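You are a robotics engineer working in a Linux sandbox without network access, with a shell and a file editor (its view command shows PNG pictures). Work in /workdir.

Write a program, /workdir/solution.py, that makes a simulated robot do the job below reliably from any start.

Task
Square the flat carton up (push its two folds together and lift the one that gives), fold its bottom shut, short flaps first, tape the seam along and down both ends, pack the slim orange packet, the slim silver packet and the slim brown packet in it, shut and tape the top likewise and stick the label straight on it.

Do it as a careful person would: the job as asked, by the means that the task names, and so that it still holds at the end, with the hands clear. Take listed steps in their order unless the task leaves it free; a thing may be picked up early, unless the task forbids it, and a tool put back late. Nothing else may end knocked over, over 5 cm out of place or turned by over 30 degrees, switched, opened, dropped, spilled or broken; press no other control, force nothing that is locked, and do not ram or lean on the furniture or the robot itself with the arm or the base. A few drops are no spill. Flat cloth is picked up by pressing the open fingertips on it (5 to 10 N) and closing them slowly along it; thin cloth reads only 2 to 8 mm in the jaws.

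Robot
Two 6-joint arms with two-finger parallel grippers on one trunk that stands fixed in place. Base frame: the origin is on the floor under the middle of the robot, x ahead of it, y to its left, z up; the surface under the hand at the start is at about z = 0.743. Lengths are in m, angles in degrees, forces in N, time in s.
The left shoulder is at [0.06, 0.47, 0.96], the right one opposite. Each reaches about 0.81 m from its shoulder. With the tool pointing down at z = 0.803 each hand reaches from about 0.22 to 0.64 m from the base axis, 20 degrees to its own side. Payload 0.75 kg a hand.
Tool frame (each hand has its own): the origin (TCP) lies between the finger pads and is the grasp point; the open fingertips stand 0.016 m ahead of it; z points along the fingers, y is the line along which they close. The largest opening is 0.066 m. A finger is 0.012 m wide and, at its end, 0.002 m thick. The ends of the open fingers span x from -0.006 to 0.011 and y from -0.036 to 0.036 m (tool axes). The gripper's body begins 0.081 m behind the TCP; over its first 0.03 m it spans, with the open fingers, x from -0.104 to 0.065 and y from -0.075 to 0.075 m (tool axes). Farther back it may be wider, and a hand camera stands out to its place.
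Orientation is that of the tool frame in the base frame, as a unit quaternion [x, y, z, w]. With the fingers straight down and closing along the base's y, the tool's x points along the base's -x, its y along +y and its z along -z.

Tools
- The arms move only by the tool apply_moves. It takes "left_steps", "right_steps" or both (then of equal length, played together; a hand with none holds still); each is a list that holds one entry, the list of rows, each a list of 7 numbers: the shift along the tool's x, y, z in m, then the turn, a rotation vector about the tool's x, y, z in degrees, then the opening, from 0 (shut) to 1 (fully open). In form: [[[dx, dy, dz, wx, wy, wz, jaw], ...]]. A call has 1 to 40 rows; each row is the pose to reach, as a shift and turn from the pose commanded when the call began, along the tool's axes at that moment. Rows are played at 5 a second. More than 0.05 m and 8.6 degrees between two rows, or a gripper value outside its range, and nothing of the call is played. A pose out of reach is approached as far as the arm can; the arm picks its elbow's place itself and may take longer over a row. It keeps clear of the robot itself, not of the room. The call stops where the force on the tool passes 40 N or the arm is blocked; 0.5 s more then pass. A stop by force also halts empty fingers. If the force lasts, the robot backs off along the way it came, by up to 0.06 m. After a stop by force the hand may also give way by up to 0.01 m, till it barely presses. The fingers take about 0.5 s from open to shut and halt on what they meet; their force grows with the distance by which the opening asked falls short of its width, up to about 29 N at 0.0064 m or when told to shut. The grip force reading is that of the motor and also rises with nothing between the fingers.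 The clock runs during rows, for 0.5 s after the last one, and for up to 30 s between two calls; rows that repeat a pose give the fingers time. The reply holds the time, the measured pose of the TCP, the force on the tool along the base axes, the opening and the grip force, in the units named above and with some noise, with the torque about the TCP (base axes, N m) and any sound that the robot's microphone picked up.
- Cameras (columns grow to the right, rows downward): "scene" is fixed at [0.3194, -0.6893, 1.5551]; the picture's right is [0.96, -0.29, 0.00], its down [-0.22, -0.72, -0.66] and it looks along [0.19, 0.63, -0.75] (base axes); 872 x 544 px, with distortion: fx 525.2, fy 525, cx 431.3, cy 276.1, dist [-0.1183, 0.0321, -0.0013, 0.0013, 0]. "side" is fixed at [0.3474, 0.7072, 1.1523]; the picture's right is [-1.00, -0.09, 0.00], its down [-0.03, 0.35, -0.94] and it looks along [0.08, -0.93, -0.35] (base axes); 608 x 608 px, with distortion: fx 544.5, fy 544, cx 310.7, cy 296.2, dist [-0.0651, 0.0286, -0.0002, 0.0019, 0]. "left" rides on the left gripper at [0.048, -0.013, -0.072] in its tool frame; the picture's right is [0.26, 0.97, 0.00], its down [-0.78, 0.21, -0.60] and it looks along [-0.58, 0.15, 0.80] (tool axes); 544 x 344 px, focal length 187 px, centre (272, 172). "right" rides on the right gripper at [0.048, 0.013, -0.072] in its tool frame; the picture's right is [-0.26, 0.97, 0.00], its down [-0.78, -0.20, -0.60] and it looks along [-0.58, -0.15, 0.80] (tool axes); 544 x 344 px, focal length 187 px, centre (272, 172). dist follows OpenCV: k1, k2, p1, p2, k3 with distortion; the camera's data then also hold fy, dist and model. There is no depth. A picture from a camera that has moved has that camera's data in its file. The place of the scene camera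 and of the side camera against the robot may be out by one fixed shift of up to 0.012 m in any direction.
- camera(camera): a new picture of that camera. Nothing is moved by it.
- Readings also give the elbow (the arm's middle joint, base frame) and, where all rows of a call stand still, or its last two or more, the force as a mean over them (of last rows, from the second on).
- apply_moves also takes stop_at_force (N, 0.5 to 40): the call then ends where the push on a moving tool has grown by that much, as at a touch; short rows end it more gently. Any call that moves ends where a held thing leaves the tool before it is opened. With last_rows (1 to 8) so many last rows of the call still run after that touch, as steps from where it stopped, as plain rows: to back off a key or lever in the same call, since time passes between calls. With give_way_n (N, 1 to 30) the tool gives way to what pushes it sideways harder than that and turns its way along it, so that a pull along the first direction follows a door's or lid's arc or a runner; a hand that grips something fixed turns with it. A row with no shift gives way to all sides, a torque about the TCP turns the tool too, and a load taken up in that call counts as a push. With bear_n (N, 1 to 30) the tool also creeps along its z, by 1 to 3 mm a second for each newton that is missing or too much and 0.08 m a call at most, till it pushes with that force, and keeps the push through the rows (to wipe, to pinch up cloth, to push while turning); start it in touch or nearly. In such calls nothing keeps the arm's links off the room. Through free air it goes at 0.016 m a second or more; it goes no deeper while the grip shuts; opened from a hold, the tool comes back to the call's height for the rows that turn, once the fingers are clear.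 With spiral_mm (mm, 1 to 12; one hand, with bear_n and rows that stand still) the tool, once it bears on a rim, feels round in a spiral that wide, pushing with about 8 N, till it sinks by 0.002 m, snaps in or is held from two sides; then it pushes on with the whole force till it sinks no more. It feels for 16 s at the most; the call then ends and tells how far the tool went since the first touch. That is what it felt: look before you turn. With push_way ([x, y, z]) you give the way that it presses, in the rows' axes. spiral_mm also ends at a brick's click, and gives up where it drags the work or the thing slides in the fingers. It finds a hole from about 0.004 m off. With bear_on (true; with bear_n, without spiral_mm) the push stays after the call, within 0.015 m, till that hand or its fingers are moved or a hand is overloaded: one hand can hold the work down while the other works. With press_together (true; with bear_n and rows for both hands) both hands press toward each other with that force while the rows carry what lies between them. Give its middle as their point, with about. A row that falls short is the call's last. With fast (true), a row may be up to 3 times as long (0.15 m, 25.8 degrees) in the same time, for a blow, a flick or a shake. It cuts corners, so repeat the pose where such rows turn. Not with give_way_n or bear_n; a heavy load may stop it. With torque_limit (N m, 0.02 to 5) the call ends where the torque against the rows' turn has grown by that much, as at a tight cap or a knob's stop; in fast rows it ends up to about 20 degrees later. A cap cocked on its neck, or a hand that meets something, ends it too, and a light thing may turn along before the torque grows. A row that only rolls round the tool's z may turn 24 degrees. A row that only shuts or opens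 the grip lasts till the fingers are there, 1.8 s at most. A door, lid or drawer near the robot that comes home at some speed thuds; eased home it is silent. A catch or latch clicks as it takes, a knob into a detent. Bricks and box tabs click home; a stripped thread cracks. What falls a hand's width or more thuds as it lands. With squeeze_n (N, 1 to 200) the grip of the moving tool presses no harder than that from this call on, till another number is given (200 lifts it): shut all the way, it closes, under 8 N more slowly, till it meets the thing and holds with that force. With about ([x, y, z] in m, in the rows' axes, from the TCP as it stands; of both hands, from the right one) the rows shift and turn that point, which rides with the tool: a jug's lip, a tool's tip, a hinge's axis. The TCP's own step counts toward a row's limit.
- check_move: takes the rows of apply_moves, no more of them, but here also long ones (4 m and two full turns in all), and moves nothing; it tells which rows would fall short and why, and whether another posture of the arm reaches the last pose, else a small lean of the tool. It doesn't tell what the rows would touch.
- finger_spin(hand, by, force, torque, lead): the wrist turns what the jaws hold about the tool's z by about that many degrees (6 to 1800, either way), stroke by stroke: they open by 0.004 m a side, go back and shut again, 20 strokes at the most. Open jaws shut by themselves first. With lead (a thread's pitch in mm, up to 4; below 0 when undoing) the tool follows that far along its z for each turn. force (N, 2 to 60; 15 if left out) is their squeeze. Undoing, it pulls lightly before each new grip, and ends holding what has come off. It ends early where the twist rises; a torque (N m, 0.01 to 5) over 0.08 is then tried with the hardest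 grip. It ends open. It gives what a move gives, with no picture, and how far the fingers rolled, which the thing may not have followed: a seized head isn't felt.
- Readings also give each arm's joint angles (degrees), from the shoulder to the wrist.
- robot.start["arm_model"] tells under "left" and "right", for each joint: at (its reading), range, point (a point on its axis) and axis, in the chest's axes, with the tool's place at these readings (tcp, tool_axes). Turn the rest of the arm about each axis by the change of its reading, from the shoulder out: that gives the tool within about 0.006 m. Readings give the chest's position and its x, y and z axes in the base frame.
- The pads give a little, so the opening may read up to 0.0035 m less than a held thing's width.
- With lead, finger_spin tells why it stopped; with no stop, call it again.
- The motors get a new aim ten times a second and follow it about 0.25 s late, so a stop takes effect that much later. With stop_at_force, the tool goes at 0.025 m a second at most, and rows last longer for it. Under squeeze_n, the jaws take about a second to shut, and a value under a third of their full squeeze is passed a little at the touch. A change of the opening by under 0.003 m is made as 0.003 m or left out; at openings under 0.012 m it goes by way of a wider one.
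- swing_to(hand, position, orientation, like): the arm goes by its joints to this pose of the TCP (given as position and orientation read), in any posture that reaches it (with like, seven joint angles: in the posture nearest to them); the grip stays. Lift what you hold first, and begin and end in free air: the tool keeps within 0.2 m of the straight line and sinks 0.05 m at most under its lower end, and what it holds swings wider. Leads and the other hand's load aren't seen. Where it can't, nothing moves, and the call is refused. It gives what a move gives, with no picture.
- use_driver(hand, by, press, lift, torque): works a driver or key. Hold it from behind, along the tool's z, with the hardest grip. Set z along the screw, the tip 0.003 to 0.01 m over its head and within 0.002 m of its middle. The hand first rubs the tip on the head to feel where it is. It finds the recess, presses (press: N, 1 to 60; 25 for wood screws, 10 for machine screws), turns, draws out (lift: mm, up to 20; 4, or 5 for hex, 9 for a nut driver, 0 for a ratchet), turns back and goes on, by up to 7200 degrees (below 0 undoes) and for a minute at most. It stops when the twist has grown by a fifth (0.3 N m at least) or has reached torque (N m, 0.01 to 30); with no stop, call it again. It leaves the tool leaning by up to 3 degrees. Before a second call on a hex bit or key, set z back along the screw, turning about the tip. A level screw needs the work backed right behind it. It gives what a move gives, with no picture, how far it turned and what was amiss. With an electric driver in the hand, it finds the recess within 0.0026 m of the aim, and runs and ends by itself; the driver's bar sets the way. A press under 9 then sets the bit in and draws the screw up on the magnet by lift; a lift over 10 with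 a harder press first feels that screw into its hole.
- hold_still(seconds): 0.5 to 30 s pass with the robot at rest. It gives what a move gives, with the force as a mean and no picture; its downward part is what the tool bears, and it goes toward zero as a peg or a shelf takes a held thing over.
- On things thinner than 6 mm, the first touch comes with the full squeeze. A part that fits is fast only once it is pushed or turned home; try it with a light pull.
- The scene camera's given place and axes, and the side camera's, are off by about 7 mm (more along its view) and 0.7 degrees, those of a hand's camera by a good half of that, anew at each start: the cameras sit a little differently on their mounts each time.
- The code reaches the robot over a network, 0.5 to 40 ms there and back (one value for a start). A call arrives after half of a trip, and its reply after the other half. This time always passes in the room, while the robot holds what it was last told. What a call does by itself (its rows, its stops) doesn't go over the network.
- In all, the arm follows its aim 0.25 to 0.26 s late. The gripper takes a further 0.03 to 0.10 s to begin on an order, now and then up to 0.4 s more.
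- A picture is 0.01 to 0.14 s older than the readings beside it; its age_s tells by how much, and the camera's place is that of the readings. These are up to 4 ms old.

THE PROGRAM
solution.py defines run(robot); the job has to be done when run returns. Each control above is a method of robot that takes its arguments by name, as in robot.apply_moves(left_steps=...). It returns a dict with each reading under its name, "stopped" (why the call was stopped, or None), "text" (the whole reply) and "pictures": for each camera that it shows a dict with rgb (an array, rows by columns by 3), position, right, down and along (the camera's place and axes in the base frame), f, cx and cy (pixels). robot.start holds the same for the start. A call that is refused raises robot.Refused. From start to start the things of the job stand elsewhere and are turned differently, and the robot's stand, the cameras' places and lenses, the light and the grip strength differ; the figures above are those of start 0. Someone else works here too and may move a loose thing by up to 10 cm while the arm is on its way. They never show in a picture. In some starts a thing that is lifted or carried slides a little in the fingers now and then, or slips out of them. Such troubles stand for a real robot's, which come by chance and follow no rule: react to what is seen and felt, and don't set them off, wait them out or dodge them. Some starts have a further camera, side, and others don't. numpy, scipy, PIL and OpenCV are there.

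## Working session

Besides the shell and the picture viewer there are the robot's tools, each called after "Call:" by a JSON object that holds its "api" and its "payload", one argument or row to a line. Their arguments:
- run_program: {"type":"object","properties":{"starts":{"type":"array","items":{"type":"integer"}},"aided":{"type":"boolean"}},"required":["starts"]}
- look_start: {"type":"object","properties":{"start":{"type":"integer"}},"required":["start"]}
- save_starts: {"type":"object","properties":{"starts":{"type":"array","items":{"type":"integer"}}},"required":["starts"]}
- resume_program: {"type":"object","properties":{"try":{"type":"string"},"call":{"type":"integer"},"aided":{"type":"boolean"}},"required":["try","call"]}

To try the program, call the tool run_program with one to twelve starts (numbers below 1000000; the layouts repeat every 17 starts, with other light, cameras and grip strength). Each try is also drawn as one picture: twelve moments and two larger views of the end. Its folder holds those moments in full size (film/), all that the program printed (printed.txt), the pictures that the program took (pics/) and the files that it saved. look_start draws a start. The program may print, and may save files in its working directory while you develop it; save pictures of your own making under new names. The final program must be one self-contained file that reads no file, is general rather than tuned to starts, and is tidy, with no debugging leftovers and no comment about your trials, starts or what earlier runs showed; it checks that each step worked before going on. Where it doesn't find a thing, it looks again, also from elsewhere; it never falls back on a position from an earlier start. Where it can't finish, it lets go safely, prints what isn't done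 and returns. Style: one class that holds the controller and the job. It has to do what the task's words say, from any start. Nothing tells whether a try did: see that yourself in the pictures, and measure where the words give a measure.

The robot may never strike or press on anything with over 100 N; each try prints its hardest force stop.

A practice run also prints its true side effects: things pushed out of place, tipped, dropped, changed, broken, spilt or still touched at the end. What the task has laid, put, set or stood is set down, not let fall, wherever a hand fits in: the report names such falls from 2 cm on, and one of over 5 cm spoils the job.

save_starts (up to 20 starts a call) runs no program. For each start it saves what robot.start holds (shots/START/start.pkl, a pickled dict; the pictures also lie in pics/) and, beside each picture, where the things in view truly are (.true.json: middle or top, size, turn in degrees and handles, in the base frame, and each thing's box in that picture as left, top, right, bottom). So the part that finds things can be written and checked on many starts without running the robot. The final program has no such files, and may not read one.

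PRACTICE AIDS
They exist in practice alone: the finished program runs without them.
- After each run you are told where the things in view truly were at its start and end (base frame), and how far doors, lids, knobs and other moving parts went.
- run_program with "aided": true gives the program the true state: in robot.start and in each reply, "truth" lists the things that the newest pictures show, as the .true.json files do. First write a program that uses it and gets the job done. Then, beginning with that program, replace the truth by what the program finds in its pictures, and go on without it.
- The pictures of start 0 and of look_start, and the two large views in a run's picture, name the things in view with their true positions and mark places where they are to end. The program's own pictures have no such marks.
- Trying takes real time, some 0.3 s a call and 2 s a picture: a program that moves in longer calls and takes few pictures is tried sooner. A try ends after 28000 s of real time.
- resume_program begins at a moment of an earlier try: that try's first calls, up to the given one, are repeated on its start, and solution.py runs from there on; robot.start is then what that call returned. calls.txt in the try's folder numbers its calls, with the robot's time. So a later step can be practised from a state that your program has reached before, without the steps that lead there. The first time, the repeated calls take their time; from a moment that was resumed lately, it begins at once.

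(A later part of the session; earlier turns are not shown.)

```bash
cd /workdir; ls dev; cat solution.py; cat dev/exp.py
```

```text
__pycache__
cal.pkl
camfits.pkl
col.py
core.py
core2.py
crop.py
devrun.py
dry.py
ed.py
exp.py
exp_full.py
exp_tape2.py
fit_cam.py
fit_cam2.py
fit_cam3.py
fit_cam4.py
fit_k.py
fit_servo.py
last.sh
lay.py
mc.py
montage.py
off.py
outs.sh
show.py
sol.py
sol_039.py
t1.py
t2.py
t3.py
t4.py
t5.py
tools.py
import sys, traceback
def run(robot):
    sys.path.insert(0,'/workdir/dev')
    src=open('/workdir/dev/exp.py').read()
    open('exp_used.py','w').write(src)
    g={}
    out=sys.stdout; sys.stdout=open('out.txt','w',buffering=1)
    try:
        exec(compile(src,'exp.py','exec'),g)
        g['run'](robot)
    except Exception:
        print(traceback.format_exc(-2)[-400:]); print(traceback.format_exc()[-80:],file=out)
    sys.stdout=out
from devrun import *
def seal(p):
    p.perform(p.fold_short_flaps,(0,5,10,-5,15)); p.view_box(); p.save()
    p.perform(p.fold_long_flaps,(0,10,-10,20)); p.stand_by(p.box[:3,3],.28,['right']); p.find_box(); p.save()
    p.travel(right=pose((.42,-.42,p.table+.28),aim(-Z,-X))); p.find_gun(.25)
    p.perform(p.take_gun,TWISTS); p.save(); p.perform(p.tape_seam,(12,16,20,24)); p.perform(p.put_gun_back,TWISTS); p.let_go_of_seam(); p.view_box(); p.save()
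def run(robot):
    p=Dev(robot)
    if p.fake:
        from fit_cam import flat_truth
        p.flat=flat_truth(p.T); p.sight_flat=lambda:(p.flat,[]); p.adjust=lambda *a:(p.flat,1); p.look=lambda *a:[]; p.cast={}; p.offset=np.zeros(3)
    p.survey(); p.travel(left=pose((.42,.24,p.table+.28),aim(-Z,-X))); p.find_label(); p.gun=pose((.45,-.45,p.table+GUN_HEIGHT),turn(Z,10)); p.packets={}; p.save()
    p.perform(p.open_up,LEANS); p.check_lying(); p.save()
    if p.fake: p.skew=26
    p.perform(p.square_up,LEANS); p.check_lying(); p.save()
    if p.fake: p.skew=86; p.flat=p.flat@shift(.047)
    p.perform(p.stand_up,END_GRIPS); p.view_box(); p.save()
    p.perform(p.place_box,(20,10,30,0)); p.view_box(); p.save()
    seal(p)
    p.perform(p.turn_over,SIDE_GRIPS); p.view_box(); p.save()
    for c,side in(('orange',1),('silver',-1),('brown',0)):
        p.travel(left=pose((.38,.24,p.table+.28),aim(-Z,-X))); p.find_packet(c)
        if p.rehearse(p.pack,PACKET_GRIPS,c)[1]<.2:
            p.perform(p.rake,(25,35,15),c)
            if p.fake: p.T[f'slim {c} packet']['centre'][:2]=p.packets[c][:2,3]
            p.travel(left=pose((.38,.24,p.table+.28),aim(-Z,-X))); p.find_packet(c)
        p.perform(p.pack,PACKET_GRIPS,c); p.view_box()
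        if side: p.perform(p.shove,(0,180),side); p.view_box()
        p.save()
    seal(p)
    p.travel(left=pose((.42,.24,p.table+.28),aim(-Z,-X))); p.find_label()
    p.perform(p.stick_label,(20,25,30)); p.view_box(); p.save()
```

```bash
cd /workdir; sed -n 1,420p dev/sol.py
```

```text
"""Set up a flat carton, tape its bottom, pack it, tape its top and label it.

Lengths are in m, angles in degrees, forces in N; poses are 4 x 4 matrices in the base frame.
"""
import copy
import itertools

import cv2
import numpy as np
from scipy.optimize import least_squares
from scipy.spatial.transform import Rotation

HANDS = ("left", "right")
SIDE = {"left": 1, "right": -1}
X, Y, Z = np.eye(3)

# The arms: link lengths, joint limits, and how their soft joints yield.
UPPER_ARM, FOREARM, HAND_LENGTH, ELBOW_CROOK = 0.3059, 0.300, 0.1998, 11.23
JOINT_MIN = np.array([-174, -103, 24, -174, 4, -174])
JOINT_MAX = np.array([174, 69.5, 177, 174, 125, 174])
JOINT_SPARE = np.array([3, 3, 8, 20, 11, 10])
JOINT_SENSE = {"left": np.array([-1, 1, 1, -1, 1, -1]), "right": np.ones(6)}
SHOULDER = {hand: np.array([0.06, 0.47 * SIDE[hand], 0.96]) for hand in HANDS}
FRICTION_LAG = np.array([0.2, 0.68, 0.47, 0.24, 0.18, 0.35])
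YIELD_PER_NM = np.array([0.68, 0.28, 0.38, 0.72, 0.15, 4.5])
SAG_PER_LEVER = np.array([[0, 0, 0, 0], [3.3, 1.7, 1.0, 0.2], [0, 1.7, 0.7, 0],
                          [0, 0, 2.5, 1.3], [0, 0, 1.6, 0.6], [0, 0, 0, -0.8]])
FINGERTIP = np.array([0.003, 0, 0.016])
OPENING = 0.066
HAND_BODY = np.array([*itertools.product((-0.03, 0.03), (-0.075, -0.03, 0.03, 0.075), (-0.081, -0.11)),
                      *itertools.product((-0.11, -0.07, 0.066), (-0.021, 0.021), (-0.09, -0.125)),
                      *itertools.product((-0.035, 0.035), (-0.035, 0.035), (-0.16, -0.23)),
                      *((0, side * y, z) for side in (-1, 1) for y, z in ((0.055, -0.02), (0.073, -0.05)))])

# The carton, from its middle: outer half length and width, flap hinge, shut face, end of the open flaps.
HALF_LENGTH, HALF_WIDTH, HINGE, TAPED, RIM = 0.123, 0.088, 0.051, 0.053, 0.136
BOARD_TINT = np.array([0.23, 0.33])
ON_THE_LEVEL = (30, 30, 0, 0, 0, 10)
LEANS = (10, 15, 5, 20, 0, -10, -20, 25, 30, 35, 40, 45)
END_GRIPS = tuple((tilt, spin) for spin in (270, 300, 240) for tilt in (0, 12, -12, 25, -25, -38))
SIDE_GRIPS = ((20, 0), (30, 0), (30, -25), (30, 25))
TWISTS = (-4, 0, 4, -8, 8, -12, 12)
PACKET_GRIPS = tuple(itertools.product((0, 180), (20, 24, 28)))
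NEARBY = np.arange(-0.13, 0.131, 0.01)


# ---------------------------------------------------------------- geometry

def sin(angle):
    return np.sin(np.radians(angle))


def cos(angle):
    return np.cos(np.radians(angle))


def unit(vectors):
    vectors = np.asarray(vectors, float)
    return vectors / (np.linalg.norm(vectors, axis=-1, keepdims=True) + 1e-12)


def pose(position=(0, 0, 0), axes=np.eye(3)):
    result = np.eye(4)
    result[:3, :3], result[:3, 3] = axes[:3, :3], position
    return result


def shift(x=0.0, y=0.0, z=0.0):
    return pose((x, y, z))


def turn(axis, angle=1.0):
    return pose(axes=cv2.Rodrigues(np.radians(angle) * np.asarray(axis, float))[0])


def nudge(six):
    """A small displacement given as a shift in mm and a rotation vector in degrees."""
    return pose(six[:3] / 1000, turn(six[3:]))


def inverse(frame):
    return pose(-frame[:3, :3].T @ frame[:3, 3], frame[:3, :3].T)


def at(frame, points):
    return np.asarray(points, float) @ frame[:3, :3].T + frame[:3, 3]


def aim(z_way, x_way):
    """The orientation with its z along z_way and its x as near to x_way as can be."""
    z_way = unit(z_way)
    y_way = unit(np.cross(z_way, x_way))
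    return pose(axes=np.stack([np.cross(y_way, z_way), y_way, z_way], axis=1))


def heading(frame):
    return np.degrees(np.arctan2(frame[1, 0], frame[0, 0]))


def rotation_vector(frame):
    return Rotation.from_matrix(frame[:3, :3]).as_rotvec(degrees=True)


def gap(first, second):
    """Distance and angle between two poses."""
    step = inverse(first) @ second
    return np.linalg.norm(step[:3, 3]), np.linalg.norm(rotation_vector(step))


def blend(first, second, share):
    axes = first @ turn(rotation_vector(inverse(first) @ second), share)
    return pose(first[:3, 3] * (1 - share) + second[:3, 3] * share, axes)


def block(xs, ys, zs):
    return np.array(list(itertools.product(xs, ys, zs)), float)


def tip_at(frame, point, axes, finger=0):
    """The tool pose that puts the fingertips (or one open finger, +1 or -1) at a frame's point."""
    return frame @ pose(point, axes) @ pose(-FINGERTIP - finger * OPENING / 2 * Y)


# ---------------------------------------------------------------- kinematics

def arm_chain(hand, joints):
    """Tool pose, and a point and the axis of each joint."""
    q = joints * JOINT_SENSE[hand]
    waist = turn(Z, q[0])
    elbow = SHOULDER[hand] + UPPER_ARM * (waist @ turn(Y, q[1] + ELBOW_CROOK))[:3, 2]
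    forearm = waist @ turn(Y, q[1] + q[2]) @ turn(Z, q[3])
    wrist = elbow + FOREARM * forearm[:3, 2]
    tool = pose(wrist, forearm @ turn(Y, q[4]) @ turn(Z, q[5])) @ shift(z=HAND_LENGTH)
    points = np.array([SHOULDER[hand]] * 2 + [elbow] + [wrist] * 3)
    axes = np.array([Z, waist[:3, 1], waist[:3, 1], forearm[:3, 2], forearm[:3, 1], tool[:3, 2]])
    return tool, points, axes * JOINT_SENSE[hand][:, None]


def tool_pose(hand, joints):
    return arm_chain(hand, joints)[0]


def arm_joints(hand, tool):
    """Joint angles for a tool pose, limits aside; None beyond the arm's length."""
    wrist = tool[:3, 3] - HAND_LENGTH * tool[:3, 2] - SHOULDER[hand]
    span = np.linalg.norm(wrist)
    if not 0.05 < span < UPPER_ARM + FOREARM - 0.002:
        return None
    inner = np.degrees(np.arccos((UPPER_ARM**2 + FOREARM**2 - span**2) / (2 * UPPER_ARM * FOREARM)))
    rise = np.degrees(np.arccos((UPPER_ARM**2 + span**2 - FOREARM**2) / (2 * UPPER_ARM * span)))
    waist = np.degrees(np.arctan2(wrist[1], wrist[0]))
    shoulder = np.degrees(np.arccos(wrist[2] / span)) - rise - ELBOW_CROOK
    elbow = 180 - inner + ELBOW_CROOK
    rest = inverse(turn(Z, waist) @ turn(Y, shoulder + elbow)) @ tool
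    hand_angles = np.degrees([np.arctan2(rest[1, 2], rest[0, 2]), np.arccos(np.clip(rest[2, 2], -1, 1)),
                              np.arctan2(rest[2, 1], -rest[2, 0])])
    return np.array([waist, shoulder, elbow, *hand_angles]) * JOINT_SENSE[hand]


def arm_balls(hand, joints, opening):
    """Balls (x, y, z, radius) that enclose an arm."""
    tool, points, _ = arm_chain(hand, joints)
    rods = [(points[0] - 0.12 * Z, 0.09, points[0], 0.07), (points[0], 0.07, points[2], 0.08),
            (points[2], 0.06, points[3], 0.05), (points[3], 0.06, at(tool, -0.11 * Z), 0.05),
            (at(tool, (0, -0.06, -0.095)), 0.035, at(tool, (0, 0.06, -0.095)), 0.035),
            (at(tool, (-0.085, 0, -0.115)), 0.045, at(tool, (0.05, 0, -0.105)), 0.03)]
    rods += [(at(tool, FINGERTIP + side * opening / 2 * Y), 0.012,
              at(tool, (0, side * (opening / 2 + 0.025), -0.06)), 0.038) for side in (-1, 1)]
    return np.vstack([np.linspace([*a, r_a], [*b, r_b], 10) for a, r_a, b, r_b in rods])


# ---------------------------------------------------------------- pictures

def project(view, eye, points):
    """Pixel places of points; those behind the camera land far outside the picture."""
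    local = at(inverse(eye), points)
    depth = np.maximum(local[..., 2], 1e-3)
    x, y = local[..., 0] / depth, local[..., 1] / depth
    k1, k2, p1, p2, k3 = view["dist"]
    r2 = np.minimum(x * x + y * y, 2.0)
    gain = 1 + r2 * (k1 + r2 * (k2 + r2 * k3))
    bent = [x * gain + 2 * p1 * x * y + p2 * (r2 + 2 * x * x), y * gain + 2 * p2 * x * y + p1 * (r2 + 2 * y * y)]
    return np.stack(bent, axis=-1) * view["focus"] + view["centre"] + 1e5 * (local[..., 2:] < 1e-3)


def sample(image, pixels):
    """Bilinear values at a two-dimensional array of pixel places; 0 outside."""
    return cv2.remap(image, np.clip(pixels - 0.5, -9, 9999).astype(np.float32), None, cv2.INTER_LINEAR)


def outline(corners, eye, spacing=0.008):
    """Points along the silhouette of a convex body seen from eye, with their edges' and outward ways."""
    rays = corners - eye
    toward = np.clip(eye, corners.min(axis=0), corners.max(axis=0)) - eye + 1e-6
    flat = rays @ aim(toward, (0.3, 0.5, 0.8))[:3, :3]
    ring = corners[cv2.convexHull((flat[:, :2] / flat[:, 2:]).astype(np.float32), returnPoints=False)[:, 0]]
    points, along = [], []
    for start, end in zip(ring, np.roll(ring, 1, axis=0)):
        count = max(1, int(np.linalg.norm(end - start) / spacing))
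        points += [start + (end - start) * (k + 0.5) / count for k in range(count)]
        along += [unit(end - start)] * count
    points, along = np.array(points), np.array(along)
    out = unit(np.cross(along, points - eye))
    return points, along, out * np.sign(np.sum(out * (points - corners.mean(axis=0)), axis=1))[:, None]


def colour_map(view, colour):
    """+1 where a picture shows that colour, -1 where it shows another, 0 where the robot hides it."""
    if colour not in view:
        red, yellow = view["tint"][..., 0], view["tint"][..., 1]
        tests = {
            "board": lambda: (yellow > 0.22) & (red > 0.12) & (red < np.minimum(yellow + 0.03, 0.35 + yellow / 4)),
            "tape": lambda: (yellow > 0.56) & (red > 0.3) & (red < 0.58),
            "red": lambda: (red > 0.5) & (yellow < 0.3 * red),
            "foil": lambda: (red > 0.33 + yellow / 4) & (yellow > 0.35 * red),
        }
        view[colour] = np.where(tests[colour](), 1, np.where(view["robot"], 0, -1)).astype(np.float32)
    return view[colour]


def edge_matches(view, eye, shape, frame, reach):
    """Pair silhouette points of a shape with the colour edges found within reach of them.

    Gives the points in the shape's frame, the edges' pixels, and their outward normals.
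    """
    found = []
    for corners, colour in shape:
        points, along, out = outline(corners, at(inverse(frame), eye[:3, 3]))
        pixels, ahead, beside = (project(view, eye, at(frame, points + 0.001 * way)) for way in (0, along, out))
        normals = unit((ahead - pixels)[:, ::-1] * (1, -1))
        scale = np.sum((beside - pixels) * normals, axis=1) * 1000
        normals *= np.sign(scale)[:, None]
        limit = np.clip(reach * np.abs(scale), 2.5, 50)[:, None]
        steps = np.arange(-np.ceil(limit.max()) - 4, np.ceil(limit.max()) + 4.1, 0.5)
        probes = pixels[:, None] + steps[:, None] * normals[:, None]
        member, rgb = sample(colour_map(view, colour), probes), sample(view["rgb"], probes)
        contrast = np.linalg.norm(rgb[:, 6:-10] - rgb[:, 10:-6], axis=2)
        border = (member[:, 4:-12] > 0) & (member[:, 13:-3] < -0.5) & (member[:, 16:] < -0.5)
        steps = steps[8:-8]
        score = contrast * border * (np.abs(steps) < limit) * (1 - 0.4 * np.abs(steps) / limit)
        best = np.clip(score.argmax(axis=1), 1, len(steps) - 2)
        rows = np.arange(len(best))
        before, peak, after = (contrast[rows, best + k] for k in (-1, 0, 1))
        offset = steps[best] + 0.25 * np.clip((after - before) / np.maximum(2 * peak - before - after, 1e-3), -1, 1)
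        good = score[rows, best] > 8
        found.append((points[good], (pixels + offset[:, None] * normals)[good], normals[good]))
    return [np.vstack(column) for column in zip(*found)]


def misfit(view, eye, frame, matches):
    points, pixels, normals = matches
    return np.sum((project(view, eye, at(frame, points)) - pixels) * normals, axis=1)


# ---------------------------------------------------------------- shapes: lists of (convex body, colour)

# The flat carton's frame lies under the middle of its lowest long wall, x toward the fold that gives.
FLAT_SHEET = [(block((-0.118, 0.288), (-RIM, RIM), (0.01,)), "board")]
FLAT_FLAPS = [(np.array([(x, side * y, z) for x, z in ends for y in (0.06, rim)]), "board") for side in (-1, 1)
              for ends, rim in ((((-0.117, 0.0065), (0.04, 0.0114)), 0.1333),
                                (((0.06, 0.0125), (0.287, 0.0125)), 0.1363))]


def lying_tube(skew):
    """The carton on its side, its end walls at this angle to the table."""
    lean, height = 0.173 * cos(skew), 0.003 + 0.173 * sin(skew)
    ends = np.array([-HALF_LENGTH, HALF_LENGTH])
    return [(np.vstack([block(ends, (-RIM, RIM), (0,)), block(ends + lean, (-RIM, RIM), (height,))]), "board")]


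def standing_box(below, flaps_up):
    """The carton on end, with all four upper flaps standing, only the two long ones, or none."""
    ends = (-HALF_LENGTH, HALF_LENGTH)
    shape = [(block(ends, (-HALF_WIDTH, HALF_WIDTH), (-below, RIM if flaps_up == 4 else HINGE)), "board")]
    if flaps_up == 2:
        shape += [(block(ends, (side * HALF_WIDTH,), (HINGE, RIM)), "board") for side in (-1, 1)]
    return shape


def disc(x, y, radius, zs):
    return np.array([(x + radius * cos(angle), y + radius * sin(angle), z) for angle in range(0, 360, 10) for z in zs])


# The tape gun's frame lies where the fingers take its handle, x toward its nose, z up while it lies on the table.
GUN = [(block((-0.094, 0.035), (-0.0095, 0.0095), (-0.009, 0.021)), "red"),
       (disc(0.094, 0.027, 0.054, (-0.018, 0.03)), "tape"), (disc(0.094, 0.027, 0.038, (0.031,)), "red")]
GUN_HEIGHT, GUN_SAG = 0.023, 50
ROLLER = np.array([0.1995, -0.0325, 0.006])


class CartonPacker:
    """The controller for the two soft arms and the cameras, and the job that they do."""

    def __init__(self, robot):
        self.robot = robot
        self.reading = robot.start
        self.fixed_cameras = [name for name in robot.start["pictures"] if name not in HANDS]
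        self.zero_error = {hand: np.zeros(6) for hand in HANDS}
        self.mount_error = {name: np.zeros(6) for name in (*HANDS, *self.fixed_cameras)}
        self.cast = {name: np.array([-0.03, 0.01]) for name in self.mount_error}
        self.jaw = {hand: 1.0 for hand in HANDS}
        self.ordered, self.target, self.trend, self.trim, self.push, self.pushing = {}, {}, {}, {}, {}, {}
        self.take_over()
        self.sounds = []
        self.obstacles = {"stand": (shift(z=0.415), np.array([0.18, 0.65, 0.415]))}
        self.room = None    # while a step is rehearsed: the least room that each arm has had
        self.tries = 0      # how often the present step has failed
        self.table = None   # height of the table
        self.flat = None    # frame of the carton while it lies
        self.skew = 2.0     # angle of its walls while it lies
        self.box = None     # frame of the carton's middle once it stands, x along the seam
        self.flaps_up = 4   # how many of its upper flaps stand
        self.gun = None     # where the tape gun belongs
        self.hold = None    # the right tool in the gun's frame, while it holds the gun
        self.spot = None    # where both hands can work on it

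    # ------------------------------------------------------------ moving

    def call(self, control, **arguments):
        reply = self.reading if self.room else getattr(self.robot, control)(**arguments)
        if "left_position" in reply:
            self.reading = reply
        self.sounds += [line for line in reply["text"].splitlines() if line.startswith("heard")]
        return reply

    def joints(self, hand):
        return np.delete(self.reading[hand + "_joint angles"], 2)

    def width(self, hand):
        return self.reading[hand + "_gripper_width"]

    def tool(self, hand):
        """Where a tool truly is."""
        return self.goal(hand) if self.room else tool_pose(hand, self.joints(hand) + self.zero_error[hand])

    def tip(self, hand, finger=0):
        return at(self.tool(hand), FINGERTIP + finger * OPENING / 2 * Y)

    def goal(self, hand):
        return tool_pose(hand, self.target[hand])

    def take_over(self):
        """Go on from where the arms stand, as at the start and after a stop."""
        for hand in HANDS:
            self.ordered[hand] = pose(self.reading[hand + "_position"],
                                      Rotation.from_quat(self.reading[hand + "_orientation"]).as_matrix())
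            self.target[hand] = self.joints(hand) + self.zero_error[hand]
            self.trend[hand], self.trim[hand] = np.zeros(6), np.zeros(6)
            self.push[hand], self.pushing[hand] = np.zeros(3), np.zeros(3)

    def anchor(self):
        """Tell the robot the hands' poses outright, so that the rows count from poses that are known."""
        for hand in HANDS:
            tool = self.order(hand, self.target[hand])
            self.call("swing_to", hand=hand, position=tool[:3, 3].tolist(), like=self.reading[hand + "_joint angles"],
                      orientation=Rotation.from_matrix(tool[:3, :3]).as_quat().tolist())
            self.ordered[hand] = tool

    def room_at(self, hand, joints):
        """How far an arm is from its limits and from obstacles: ample from 1 on, none under 0."""
        read, body = joints - self.zero_error[hand], at(tool_pose(hand, joints), HAND_BODY)
        return min(*(np.minimum(read - JOINT_MIN, JOINT_MAX - read) / JOINT_SPARE),
                   *((np.abs(at(inverse(frame), body)) - half).max(axis=1).min() / 0.015
                     for frame, half in self.obstacles.values()))

    def solve(self, hand, tool):
        joints = arm_joints(hand, tool)
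        if self.room and joints is None:
            self.room[hand] = -99
            return self.target[hand]
        self.require(joints is not None and self.room_at(hand, joints) > -0.3, f"the {hand} hand can't get there")
        return joints

    def require(self, condition, trouble):
        if not (condition or self.room):
            raise RuntimeError(trouble)

    def rehearse(self, step, options, *arguments):
        """Go through a step in thought with each option; gives the best for each hand, and the room they leave."""
        rooms = {hand: [] for hand in HANDS}
        for option in options:
            twin = copy.copy(self)
            vars(twin).update({name: copy.copy(value) for name, value in vars(self).items() if name != "robot"})
            twin.room = dict.fromkeys(HANDS, 1.0)
            step.__func__(twin, *arguments, dict.fromkeys(HANDS, option))
            for hand in HANDS:
                rooms[hand].append(round(twin.room[hand], 1))
            if all(max(room) >= 1 for room in rooms.values()):
                break
        return {hand: options[np.argmax(rooms[hand])] for hand in HANDS}, min(map(max, rooms.values()))

    def perform(self, step, options, *arguments):
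        choice, room = self.rehearse(step, options, *arguments)
        self.require(room > -0.25, "the work is out of reach")
        step(*arguments, choice)

    def order(self, hand, joints):
        """The pose to command so that an arm comes to these joints despite sag, friction and its push."""
        self.trend[hand] = np.clip(self.trend[hand] + (joints - self.target[hand]) / 0.15, -1, 1)
        self.target[hand] = joints
        missing = self.push[hand] - self.pushing[hand]
        self.pushing[hand] = self.pushing[hand] + unit(missing) * min(2.5, np.linalg.norm(missing))
        tool, points, axes = arm_chain(hand, joints)
        levers = [points[2] - points[1], points[3] - points[2], 0.2 * tool[:3, 2], -0.1 * tool[:3, 0]]
        sag = np.sum(SAG_PER_LEVER * (axes @ np.cross(levers, -Z).T), axis=1)
        give = YIELD_PER_NM * (np.cross(axes, tool[:3, 3] - points) @ self.pushing[hand])
        lead = FRICTION_LAG * self.trend[hand] + self.trim[hand] + give - sag
        return tool_pose(hand, np.clip(joints - self.zero_error[hand] + lead, JOINT_MIN, JOINT_MAX))

    def play(self, paths, **options):
        """Run equally long lists of joint angles, one row for each."""
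        if self.room:
            for hand, path in paths.items():
                stride = np.abs(np.diff([self.target[hand], *path], axis=0)).max()
                self.room[hand] = min(self.room[hand], (45 - stride) / 25, *(self.room_at(hand, q) for q in path))
                self.target[hand] = path[-1]
            return
        rows = [{hand: self.ordered[hand] for hand in paths}]
        for joints in zip(*paths.values()):
            last, new = rows[-1], {hand: self.order(hand, q) for hand, q in zip(paths, joints)}
```

```bash
cd /workdir; sed -n 420,760p dev/sol.py
```

```text
            last, new = rows[-1], {hand: self.order(hand, q) for hand, q in zip(paths, joints)}
            parts = int(np.max([np.divide(gap(last[hand], new[hand]), (0.048, 8.4)) for hand in paths])) + 1
            rows += [{hand: blend(last[hand], new[hand], (k + 1) / parts) for hand in paths} for k in range(parts)]
        for first in range(1, len(rows), 40):
            batch, steps = rows[first:first + 40], {}
            for hand in paths:
                relative = [inverse(self.ordered[hand]) @ row[hand] for row in batch]
                steps[hand + "_steps"] = [[np.r_[step[:3, 3], rotation_vector(step), self.jaw[hand]].tolist()
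                                           for step in relative]]
            reply = self.call("apply_moves", **steps, **options)
            if reply["stopped"] or "out of reach" in reply["text"]:
                self.take_over()
                raise RuntimeError(reply["stopped"] or "a pose was out of reach")
            self.ordered.update(batch[-1])

    def move(self, speed=0.1, about=np.zeros(3), **tools):
        """Take the hands together along straight lines through a pose, or equally many poses, each."""
        ways = {hand: [self.goal(hand), *np.reshape(poses, (-1, 4, 4))] @ pose(about) for hand, poses in tools.items()}
        paths = {hand: [] for hand in tools}
        for k in range(1, len(next(iter(ways.values())))):
            rows = int(np.max([np.divide(gap(way[k - 1], way[k]), (0.2 * speed, 6)) for way in ways.values()])) + 1
            for hand, way in ways.items():
                paths[hand] += [self.solve(hand, blend(way[k - 1], way[k], (row + 1) / rows) @ pose(-about))
                                for row in range(rows)]
        self.play(paths)

    def travel(self, speed=0.2, **tools):
        """Move through free air: the tool point goes straight while the wrist joints turn evenly."""
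        ends = {hand: self.solve(hand, tool) for hand, tool in tools.items()}
        rows = 1 + int(max(max(gap(self.goal(hand), tools[hand])[0] / (0.2 * speed),
                               np.abs(ends[hand] - self.target[hand]).max() / 6.5) for hand in tools))
        paths = {}
        for hand in tools:
            self.trim[hand] = np.zeros(6)
            paths[hand] = np.linspace(self.target[hand], ends[hand], rows + 1)[1:]
            places = np.linspace(self.goal(hand)[:3, 3], tools[hand][:3, 3], rows + 1)[1:]
            for joints, place in zip(paths[hand], places):
                for _ in range(4):
                    tool, points, axes = arm_chain(hand, joints)
                    slope = np.cross(axes[:3], tool[:3, 3] - points[:3])
                    joints[:3] += np.degrees(np.linalg.solve(slope @ slope.T + 1e-3 * np.eye(3),
                                                             slope @ (place - tool[:3, 3])))
        self.play(paths)

    def press(self, **forces):
        """Let the hands push with these forces where they stand."""
        self.push.update(forces)
        rows = 1 + int(max(np.linalg.norm(force - self.pushing[hand]) for hand, force in forces.items()) / 2.5)
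        self.play({hand: [self.target[hand]] * rows for hand in forces})

    def settle(self, *hands):
        """Trim away what the readings show to be left between free hands and their goals."""
        for _ in range(3):
            off = [hand for hand in hands if gap(self.tool(hand), self.goal(hand))[0] > 0.0012]
            for hand in off:
                error = self.target[hand] - self.joints(hand) - self.zero_error[hand]
                self.trim[hand] = self.trim[hand] + np.clip(np.where(np.abs(error) > 0.06, 0.8 * error, 0), -1, 1)
                self.trend[hand] = np.where(np.abs(error) > 0.1, np.sign(error), self.trend[hand])
            if off:
                self.play({hand: [self.target[hand]] for hand in off})

    def grip(self, hand, opening, squeeze=200):
        self.jaw[hand] = opening / OPENING
        self.play({hand: [self.target[hand]] * 2}, squeeze_n=squeeze)

    def wait(self, seconds):
        self.call("hold_still", seconds=seconds)

    def rise(self, height, hands=HANDS):
        """Stop pushing and take the hands up to a height over the table, drawing them in if need be."""
        tools = {}
        for hand in hands:
            self.push[hand] = np.zeros(3)
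            raised = shift(z=max(0.0, self.table + height - self.goal(hand)[2, 3])) @ self.goal(hand)
            inward = unit((SHOULDER[hand] - raised[:3, 3]) * (1, 1, 0))
            options = [pose(inward * draw) @ raised for draw in (0, 0.03, 0.06, 0.1)]
            options += [pose(option[:3, 3], aim(-Z - 0.4 * inward, inward)) for option in options]
            joints = [arm_joints(hand, tool) for tool in options]
            tools[hand] = options[np.argmax([-99 if q is None else min(self.room_at(hand, q), 0.5) for q in joints])]
        self.travel(speed=0.15, **tools)

    def stand_by(self, point, height, hands=HANDS):
        """Put the open hands to both sides of a point, at a height over the table, looking at it."""
        tools = {}
        for hand in hands:
            self.jaw[hand] = 1.0
            place = np.array([0.36, np.clip(point[1], -0.12, 0.1) + 0.26 * SIDE[hand], self.table + height])
            tools[hand] = pose(place, aim(point - place, -Z))
        self.travel(**tools)

    # ------------------------------------------------------------ seeing

    def look(self, *names):
        return [self.digest(name, self.call("camera", camera=name)["pictures"][name]) for name in names]

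    def eye(self, view):
        """The true pose of the camera that took a picture."""
        name, stated = view["name"], view["stated"]
        if name in HANDS:
            stated = tool_pose(name, view["joints"] + self.zero_error[name]) @ view["on_tool"]
        return stated @ nudge(self.mount_error[name])

    def digest(self, name, picture):
        """Turn a picture into a view: lens, place, smoothed colours, tints, and where the robot is in it."""
        rgb = cv2.GaussianBlur(picture["rgb"].astype(np.float32), (0, 0), 0.7)
        axes = Rotation.from_matrix(np.stack([picture[key] for key in ("right", "down", "along")], axis=1))
        view = {"name": name, "rgb": rgb, "stated": pose(picture["position"], axes.as_matrix()),
                "focus": np.array([picture["f"], picture.get("fy", picture["f"])]),
                "centre": np.array([picture["cx"], picture["cy"]]),
                "dist": np.array(picture.get("dist", np.zeros(5)), float),
                "tint": -np.diff(np.log(rgb + 8), axis=2) - self.cast[name]}
        if name in HANDS:
            view["joints"] = self.joints(name)
            view["on_tool"] = inverse(tool_pose(name, view["joints"])) @ view["stated"]
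        rows, columns = rgb.shape[:2]
        grid = (np.mgrid[2:columns:4, 2:rows:4].T - view["centre"]) / view["focus"]
        straight = cv2.undistortPoints(grid.reshape(-1, 1, 2), np.eye(3), view["dist"]).reshape(grid.shape)
        rays = unit(np.dstack([straight, np.ones(grid.shape[:2])]))
        balls = np.vstack([arm_balls(hand, self.joints(hand) + self.zero_error[hand], self.width(hand))
                           for hand in HANDS])
        centres = at(inverse(self.eye(view)), balls[:, :3])
        covered = (rays @ centres.T > np.sqrt(np.abs(np.sum(centres**2, axis=1) - balls[:, 3]**2))).any(axis=2)
        grey = (np.abs(view["tint"]).max(axis=2) < 0.2) & (rgb[..., 1] < 115)
        view["robot"] = grey & (cv2.resize(covered.astype(np.uint8), (columns, rows)) > 0)
        return view

    def search(self, shape, frame, views, xs, ys, yaws, margin=0.012):
        """Try a shape at level shifts and turns from a frame; give the best place and its score, up to 1."""
        shifts = block(xs, ys, (0,))
        best = (-1.0, frame)
        for yaw in yaws:
            turned = pose(frame[:3, 3], turn(Z, yaw) @ frame)
            scores = []
            for view, (corners, colour) in itertools.product(views, shape):
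                eye = self.eye(view)
                points, _, out = outline(corners, at(inverse(turned), eye[:3, 3]), 1.5 * margin)
                inside, outside = (sample(colour_map(view, colour),
                                          project(view, eye, shifts[:, None] + at(turned, points + way * out)))
                                   for way in (-margin, margin))
                scores.append(inside - np.maximum(outside, 0))
            scores = np.hstack(scores).mean(axis=1)
            if scores.max() > best[0]:
                best = (scores.max(), pose(shifts[scores.argmax()]) @ turned)
        return best[1], best[0]

    def fit(self, shape, frame, views, spread, reaches=(0.02, 0.01, 0.005)):
        """Refine a shape's pose on its edges; spread is its doubt in mm and degrees along its own axes.

        Gives the pose and the number of edge points that agree with it.
        """
        eyes, change, spread = [self.eye(view) for view in views], np.zeros(6), np.array(spread, float)
        for reach in reaches:
            matches = [edge_matches(view, eye, shape, frame @ nudge(change * spread), reach)
                       for view, eye in zip(views, eyes)]

            def residuals(trial):
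                moved = frame @ nudge(trial * spread)
                return np.hstack([misfit(view, eye, moved, match) for view, eye, match in zip(views, eyes, matches)]
                                 + [trial / 2] * 16)

            change = least_squares(residuals, change, loss="cauchy", f_scale=200 * reach, max_nfev=15).x
        return frame @ nudge(change * spread), int(np.sum(np.abs(residuals(change)[:-96]) < 2))

    def adjust(self, flat, views):
        """Fit the errors of the arms and cameras, and the flat carton's pose, to pictures of that carton."""
        moved = np.zeros(6)
        unknowns = [(moved, (30, 30, 30, 0, 0, 10))]
        unknowns += [(self.zero_error[hand], (1.5, 1, 1, 4, 3, 4)) for hand in HANDS]
        unknowns += [(error, (4, 4, 6, 0.4, 0.4, 0.4) if name in HANDS else (9, 9, 12, 0.7, 0.7, 0.7))
                     for name, error in self.mount_error.items()]
        ends = np.cumsum([len(spread) for _, spread in unknowns])

        def residuals(trial):
            for (values, spread), part in zip(unknowns, np.split(trial, ends[:-1])):
                values[:] = part * spread
            return np.hstack([misfit(view, self.eye(view), flat @ nudge(moved), match)
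                              for view, match in zip(views, matches)] + [trial / 4] * 36)

        solution = np.zeros(ends[-1])
        for reach in (0.06, 0.04, 0.02, 0.01, 0.004):
            matches = [edge_matches(view, self.eye(view), FLAT_FLAPS, flat @ nudge(moved), reach) for view in views]
            solution = least_squares(residuals, solution, loss="cauchy", f_scale=150 * reach, max_nfev=12).x
            left_over = np.abs(residuals(solution)[:-36 * ends[-1]])
        return flat @ nudge(moved), np.mean(left_over < 1)

    # ------------------------------------------------------------ the flat carton

    def survey_poses(self, hand, middle):
        """Ten unlike postures from which a hand's camera sees a point of the table."""
        options = []
        for *offset, roll in itertools.product((-0.17, -0.07, 0.03), (-0.1, 0.04, 0.18, 0.3), (0.17, 0.29),
                                               range(0, 360, 30)):
            offset = np.multiply(offset, (1, SIDE[hand], 1))
            tool = pose(middle + offset, aim(-offset, X) @ turn(Z, roll) @ turn(Y, 10))
            joints = arm_joints(hand, tool)
            if joints is not None and tool[0, 3] > 0.26 and tool[1, 3] * SIDE[hand] > -0.15 \
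                    and np.all(np.abs(joints - (30, 10, 100, 0, 65, 0)) < (60, 55, 55, 125, 45, 140)):
                options.append(joints)
        chosen, weights = [self.target[hand]], (2, 2, 2, 1, 2, 0.7)
        for _ in range(10):
            chosen.append(max(options, key=lambda q: np.linalg.norm((q - chosen) * weights, axis=1).min()))
        route = [chosen.pop(0)]
        while chosen:
            route.append(chosen.pop(np.abs(route[-1] - chosen).max(axis=1).argmin()))
        return [tool_pose(hand, joints) for joints in route[1:]]

    def sight_flat(self):
        """The flat carton's rough frame, from the cameras that are fixed."""
        views = self.look(*self.fixed_cameras)
        flat, score = self.search(FLAT_SHEET, pose((0.43, 0, 0.74), turn(Z, -85)), views[:1],
                                  np.arange(-0.2, 0.2, 0.012), np.arange(-0.35, 0.35, 0.012), range(-50, 51, 5))
        if score < 0.3:
            raise RuntimeError("the flat carton isn't in sight")
        return self.fit(FLAT_FLAPS, flat, views[:1], ON_THE_LEVEL)[0], views

    def survey(self):
        """Look at the flat carton from many postures, to learn its place and the robot's own errors."""
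        parked = {hand: pose((0.33, 0.38 * SIDE[hand], 1.03), aim(-Z, -X)) for hand in HANDS}
        self.jaw = {hand: 1.0 for hand in HANDS}
        self.travel(**parked)
        self.anchor()
        before, views = self.sight_flat()
        self.table = before[2, 3]
        for hand in HANDS:
            for tool in self.survey_poses(hand, at(before, 0.085 * X)):
                self.travel(**{hand: tool})
                self.wait(0.5)
                views += self.look(hand)
            self.travel(**{hand: parked[hand]})
        after, more = self.sight_flat()
        self.flat, agreement = self.adjust(before, views + more)
        self.table = self.flat[2, 3]
        self.spot = pose((np.clip(at(self.flat, 0.085 * X)[0], 0.41, 0.425), -0.08, self.table), turn(Z, -25))
        middle = at(self.flat, block(np.linspace(-0.1, 0.27, 12), np.linspace(-0.11, 0.11, 8), (0.01,)))
        for name in self.cast:
            tints = np.vstack([sample(view["tint"], project(view, self.eye(view), middle[None]))[0]
                               for view in views + more if view["name"] == name])
            self.cast[name] += np.median([BOARD_TINT, *tints[tints.sum(axis=1) > 0.35]], axis=0) - BOARD_TINT
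        return gap(before, after)[0] < 0.008 and agreement > 0.7

    def find_lying(self, skews):
        """Find the lying carton again, and which of these angles its walls have; gives how far it moved."""
        if self.room:
            return 0.0
        views, known = self.look(*HANDS, "scene"), self.flat
        tries = [(*self.search(lying_tube(skew), known, views, NEARBY, NEARBY, range(-24, 25, 6)), skew)
                 for skew in skews]
        frame, score, skew = max(tries, key=lambda found: found[1])
        self.require(score > 0.15, "the carton isn't in sight")
        if skew < 10:
            self.flat, self.skew = self.fit(FLAT_FLAPS, frame, views, ON_THE_LEVEL)[0], skew
        else:
            tries = [(*self.fit(lying_tube(near), frame, views, ON_THE_LEVEL), near)
                     for near in range(skew - 9, skew + 10, 3)]
            self.flat, _, self.skew = max(tries, key=lambda found: found[1])
        return gap(known, self.flat)[0]

    def check_lying(self):
        self.rise(0.2)
        self.stand_by(at(self.flat, (0.06, 0, 0.03)), 0.25)
        self.find_lying([2, 20, 35, 50, 65, 80, 95])
        return self.skew

    def fold_tip(self, x, z, lean, back, finger=0):
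        """A fingertip in the lying carton's cross-section; the hand leans along x, and back to the robot."""
        return tip_at(self.flat, (x, -0.025, z), turn(X, back) @ aim((-sin(lean), 0, -cos(lean)), -Y), finger)

    def open_up(self, back):
        """Push the two folds together and lift the one that gives."""
        height, force = ((0.0105, 18), (0.009, 22), (0.0115, 25), (0.01, 27))[self.tries % 4]

        def hands(out, *angles, up=0.0):
            return {"left": [self.fold_tip(-0.121 - out, 0.0015 + up, -30, back["left"])] * len(angles),
                    "right": [self.fold_tip(0.121 + out + 0.17 * cos(angle),
                                            height + up - angle / 10000 + 0.17 * sin(angle),
                                            18 + angle / 5, back["right"], -1) for angle in angles]}

        def squeeze(newtons):
            return {"left": newtons * (self.flat[:3, 0] - 0.15 * Z), "right": -newtons * self.flat[:3, 0]}

        self.jaw = {"left": 0.0, "right": 1.0}
        self.travel(**{hand: tools[0] for hand, tools in hands(0.01, 0, up=0.085).items()})
        self.require(self.find_lying([2]) < 0.012, "the carton was moved")
        self.move(**hands(0.01, 0))
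        self.move(**hands(0.005, 0))
        self.settle(*HANDS)
        self.move(**hands(0, 0))
        self.press(**squeeze(force - 5))
        self.push = squeeze(force)
        self.move(speed=0.02, **hands(0, 3, 6, 9))
        self.push = squeeze(8)
        self.move(speed=0.04, **hands(0, 15, 20, 25, 30))
        wall = self.tip("right", -1) - self.tip("left") - 0.242 * self.flat[:3, 0]
        self.push = squeeze(4)
        if abs(np.linalg.norm(wall) - 0.173) < 0.009 and wall[2] > 0.04:
            self.move(speed=0.06, **hands(0, *range(35, 81, 5)))
            self.wait(3)
            self.push = squeeze(1)
            self.move(speed=0.06, **hands(0, 70, 60, 50, 40, 30))
        self.push = squeeze(0)
        self.move(**{hand: pose(0.03 * Z - 0.015 * SIDE[hand] * self.flat[:3, 0]) @ self.goal(hand) for hand in HANDS})

    def square_up(self, back):
        """Bend the walls well past square and hold them there, so that they spring back to square."""
        slide, along = 0.05, self.flat[:3, 0]

        def left(x, z, lean=30):
            return self.fold_tip(x - 0.122, z, -lean, back["left"])

        def hook(x, angle):
            return self.fold_tip(x + 0.123 + 0.156 * cos(angle), 0.003 + 0.156 * sin(angle), 22, back["right"], -1)

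        def top(angle):
            return self.fold_tip(slide + 0.06 + 0.173 * cos(angle), 0.003 + 0.173 * sin(angle), 13, back["right"], 1)

        start = min(self.skew - 8, 75)
        self.jaw = {"left": 0.0, "right": 1.0}
        self.travel(left=left(-0.02, 0.1), right=shift(z=0.06) @ hook(0.03, start))
        self.require(self.find_lying([self.skew]) < 0.015, "the carton was moved")
        self.move(left=left(-0.008, 0.002), right=hook(0.018, start))
        self.push = {"left": 3 * along, "right": -3 * along}
        shares = np.linspace(0, 1, 8)
        self.move(speed=0.06, left=[left(slide * share, 0.002, 30 + 5 * share) for share in shares],
                  right=[hook(slide * share, start + (84 - start) * share) for share in shares])
        self.move(right=top(84))
        self.press(left=0 * Z, right=-4 * along - 12 * Z)
        self.travel(left=left(slide - 0.03, 0.08, 35))
        self.stand_by(self.flat[:3, 3] + 0.08 * Y, 0.22, ["left"])
        self.move(speed=0.06, right=[top(angle) for angle in range(90, 136, 5)])
        self.wait(9)
        self.push["right"] = -4 * Z
        self.move(speed=0.06, right=[top(angle) for angle in range(130, 84, -5)])
        self.push["right"] = 0 * Z
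        self.move(speed=0.06, right=pose(0.05 * along + 0.04 * Z) @ self.goal("right"))

    # ------------------------------------------------------------ moving the box

    def find_box(self):
        """Find the standing carton again; gives how far it moved."""
        if self.room:
            return 0.0
```

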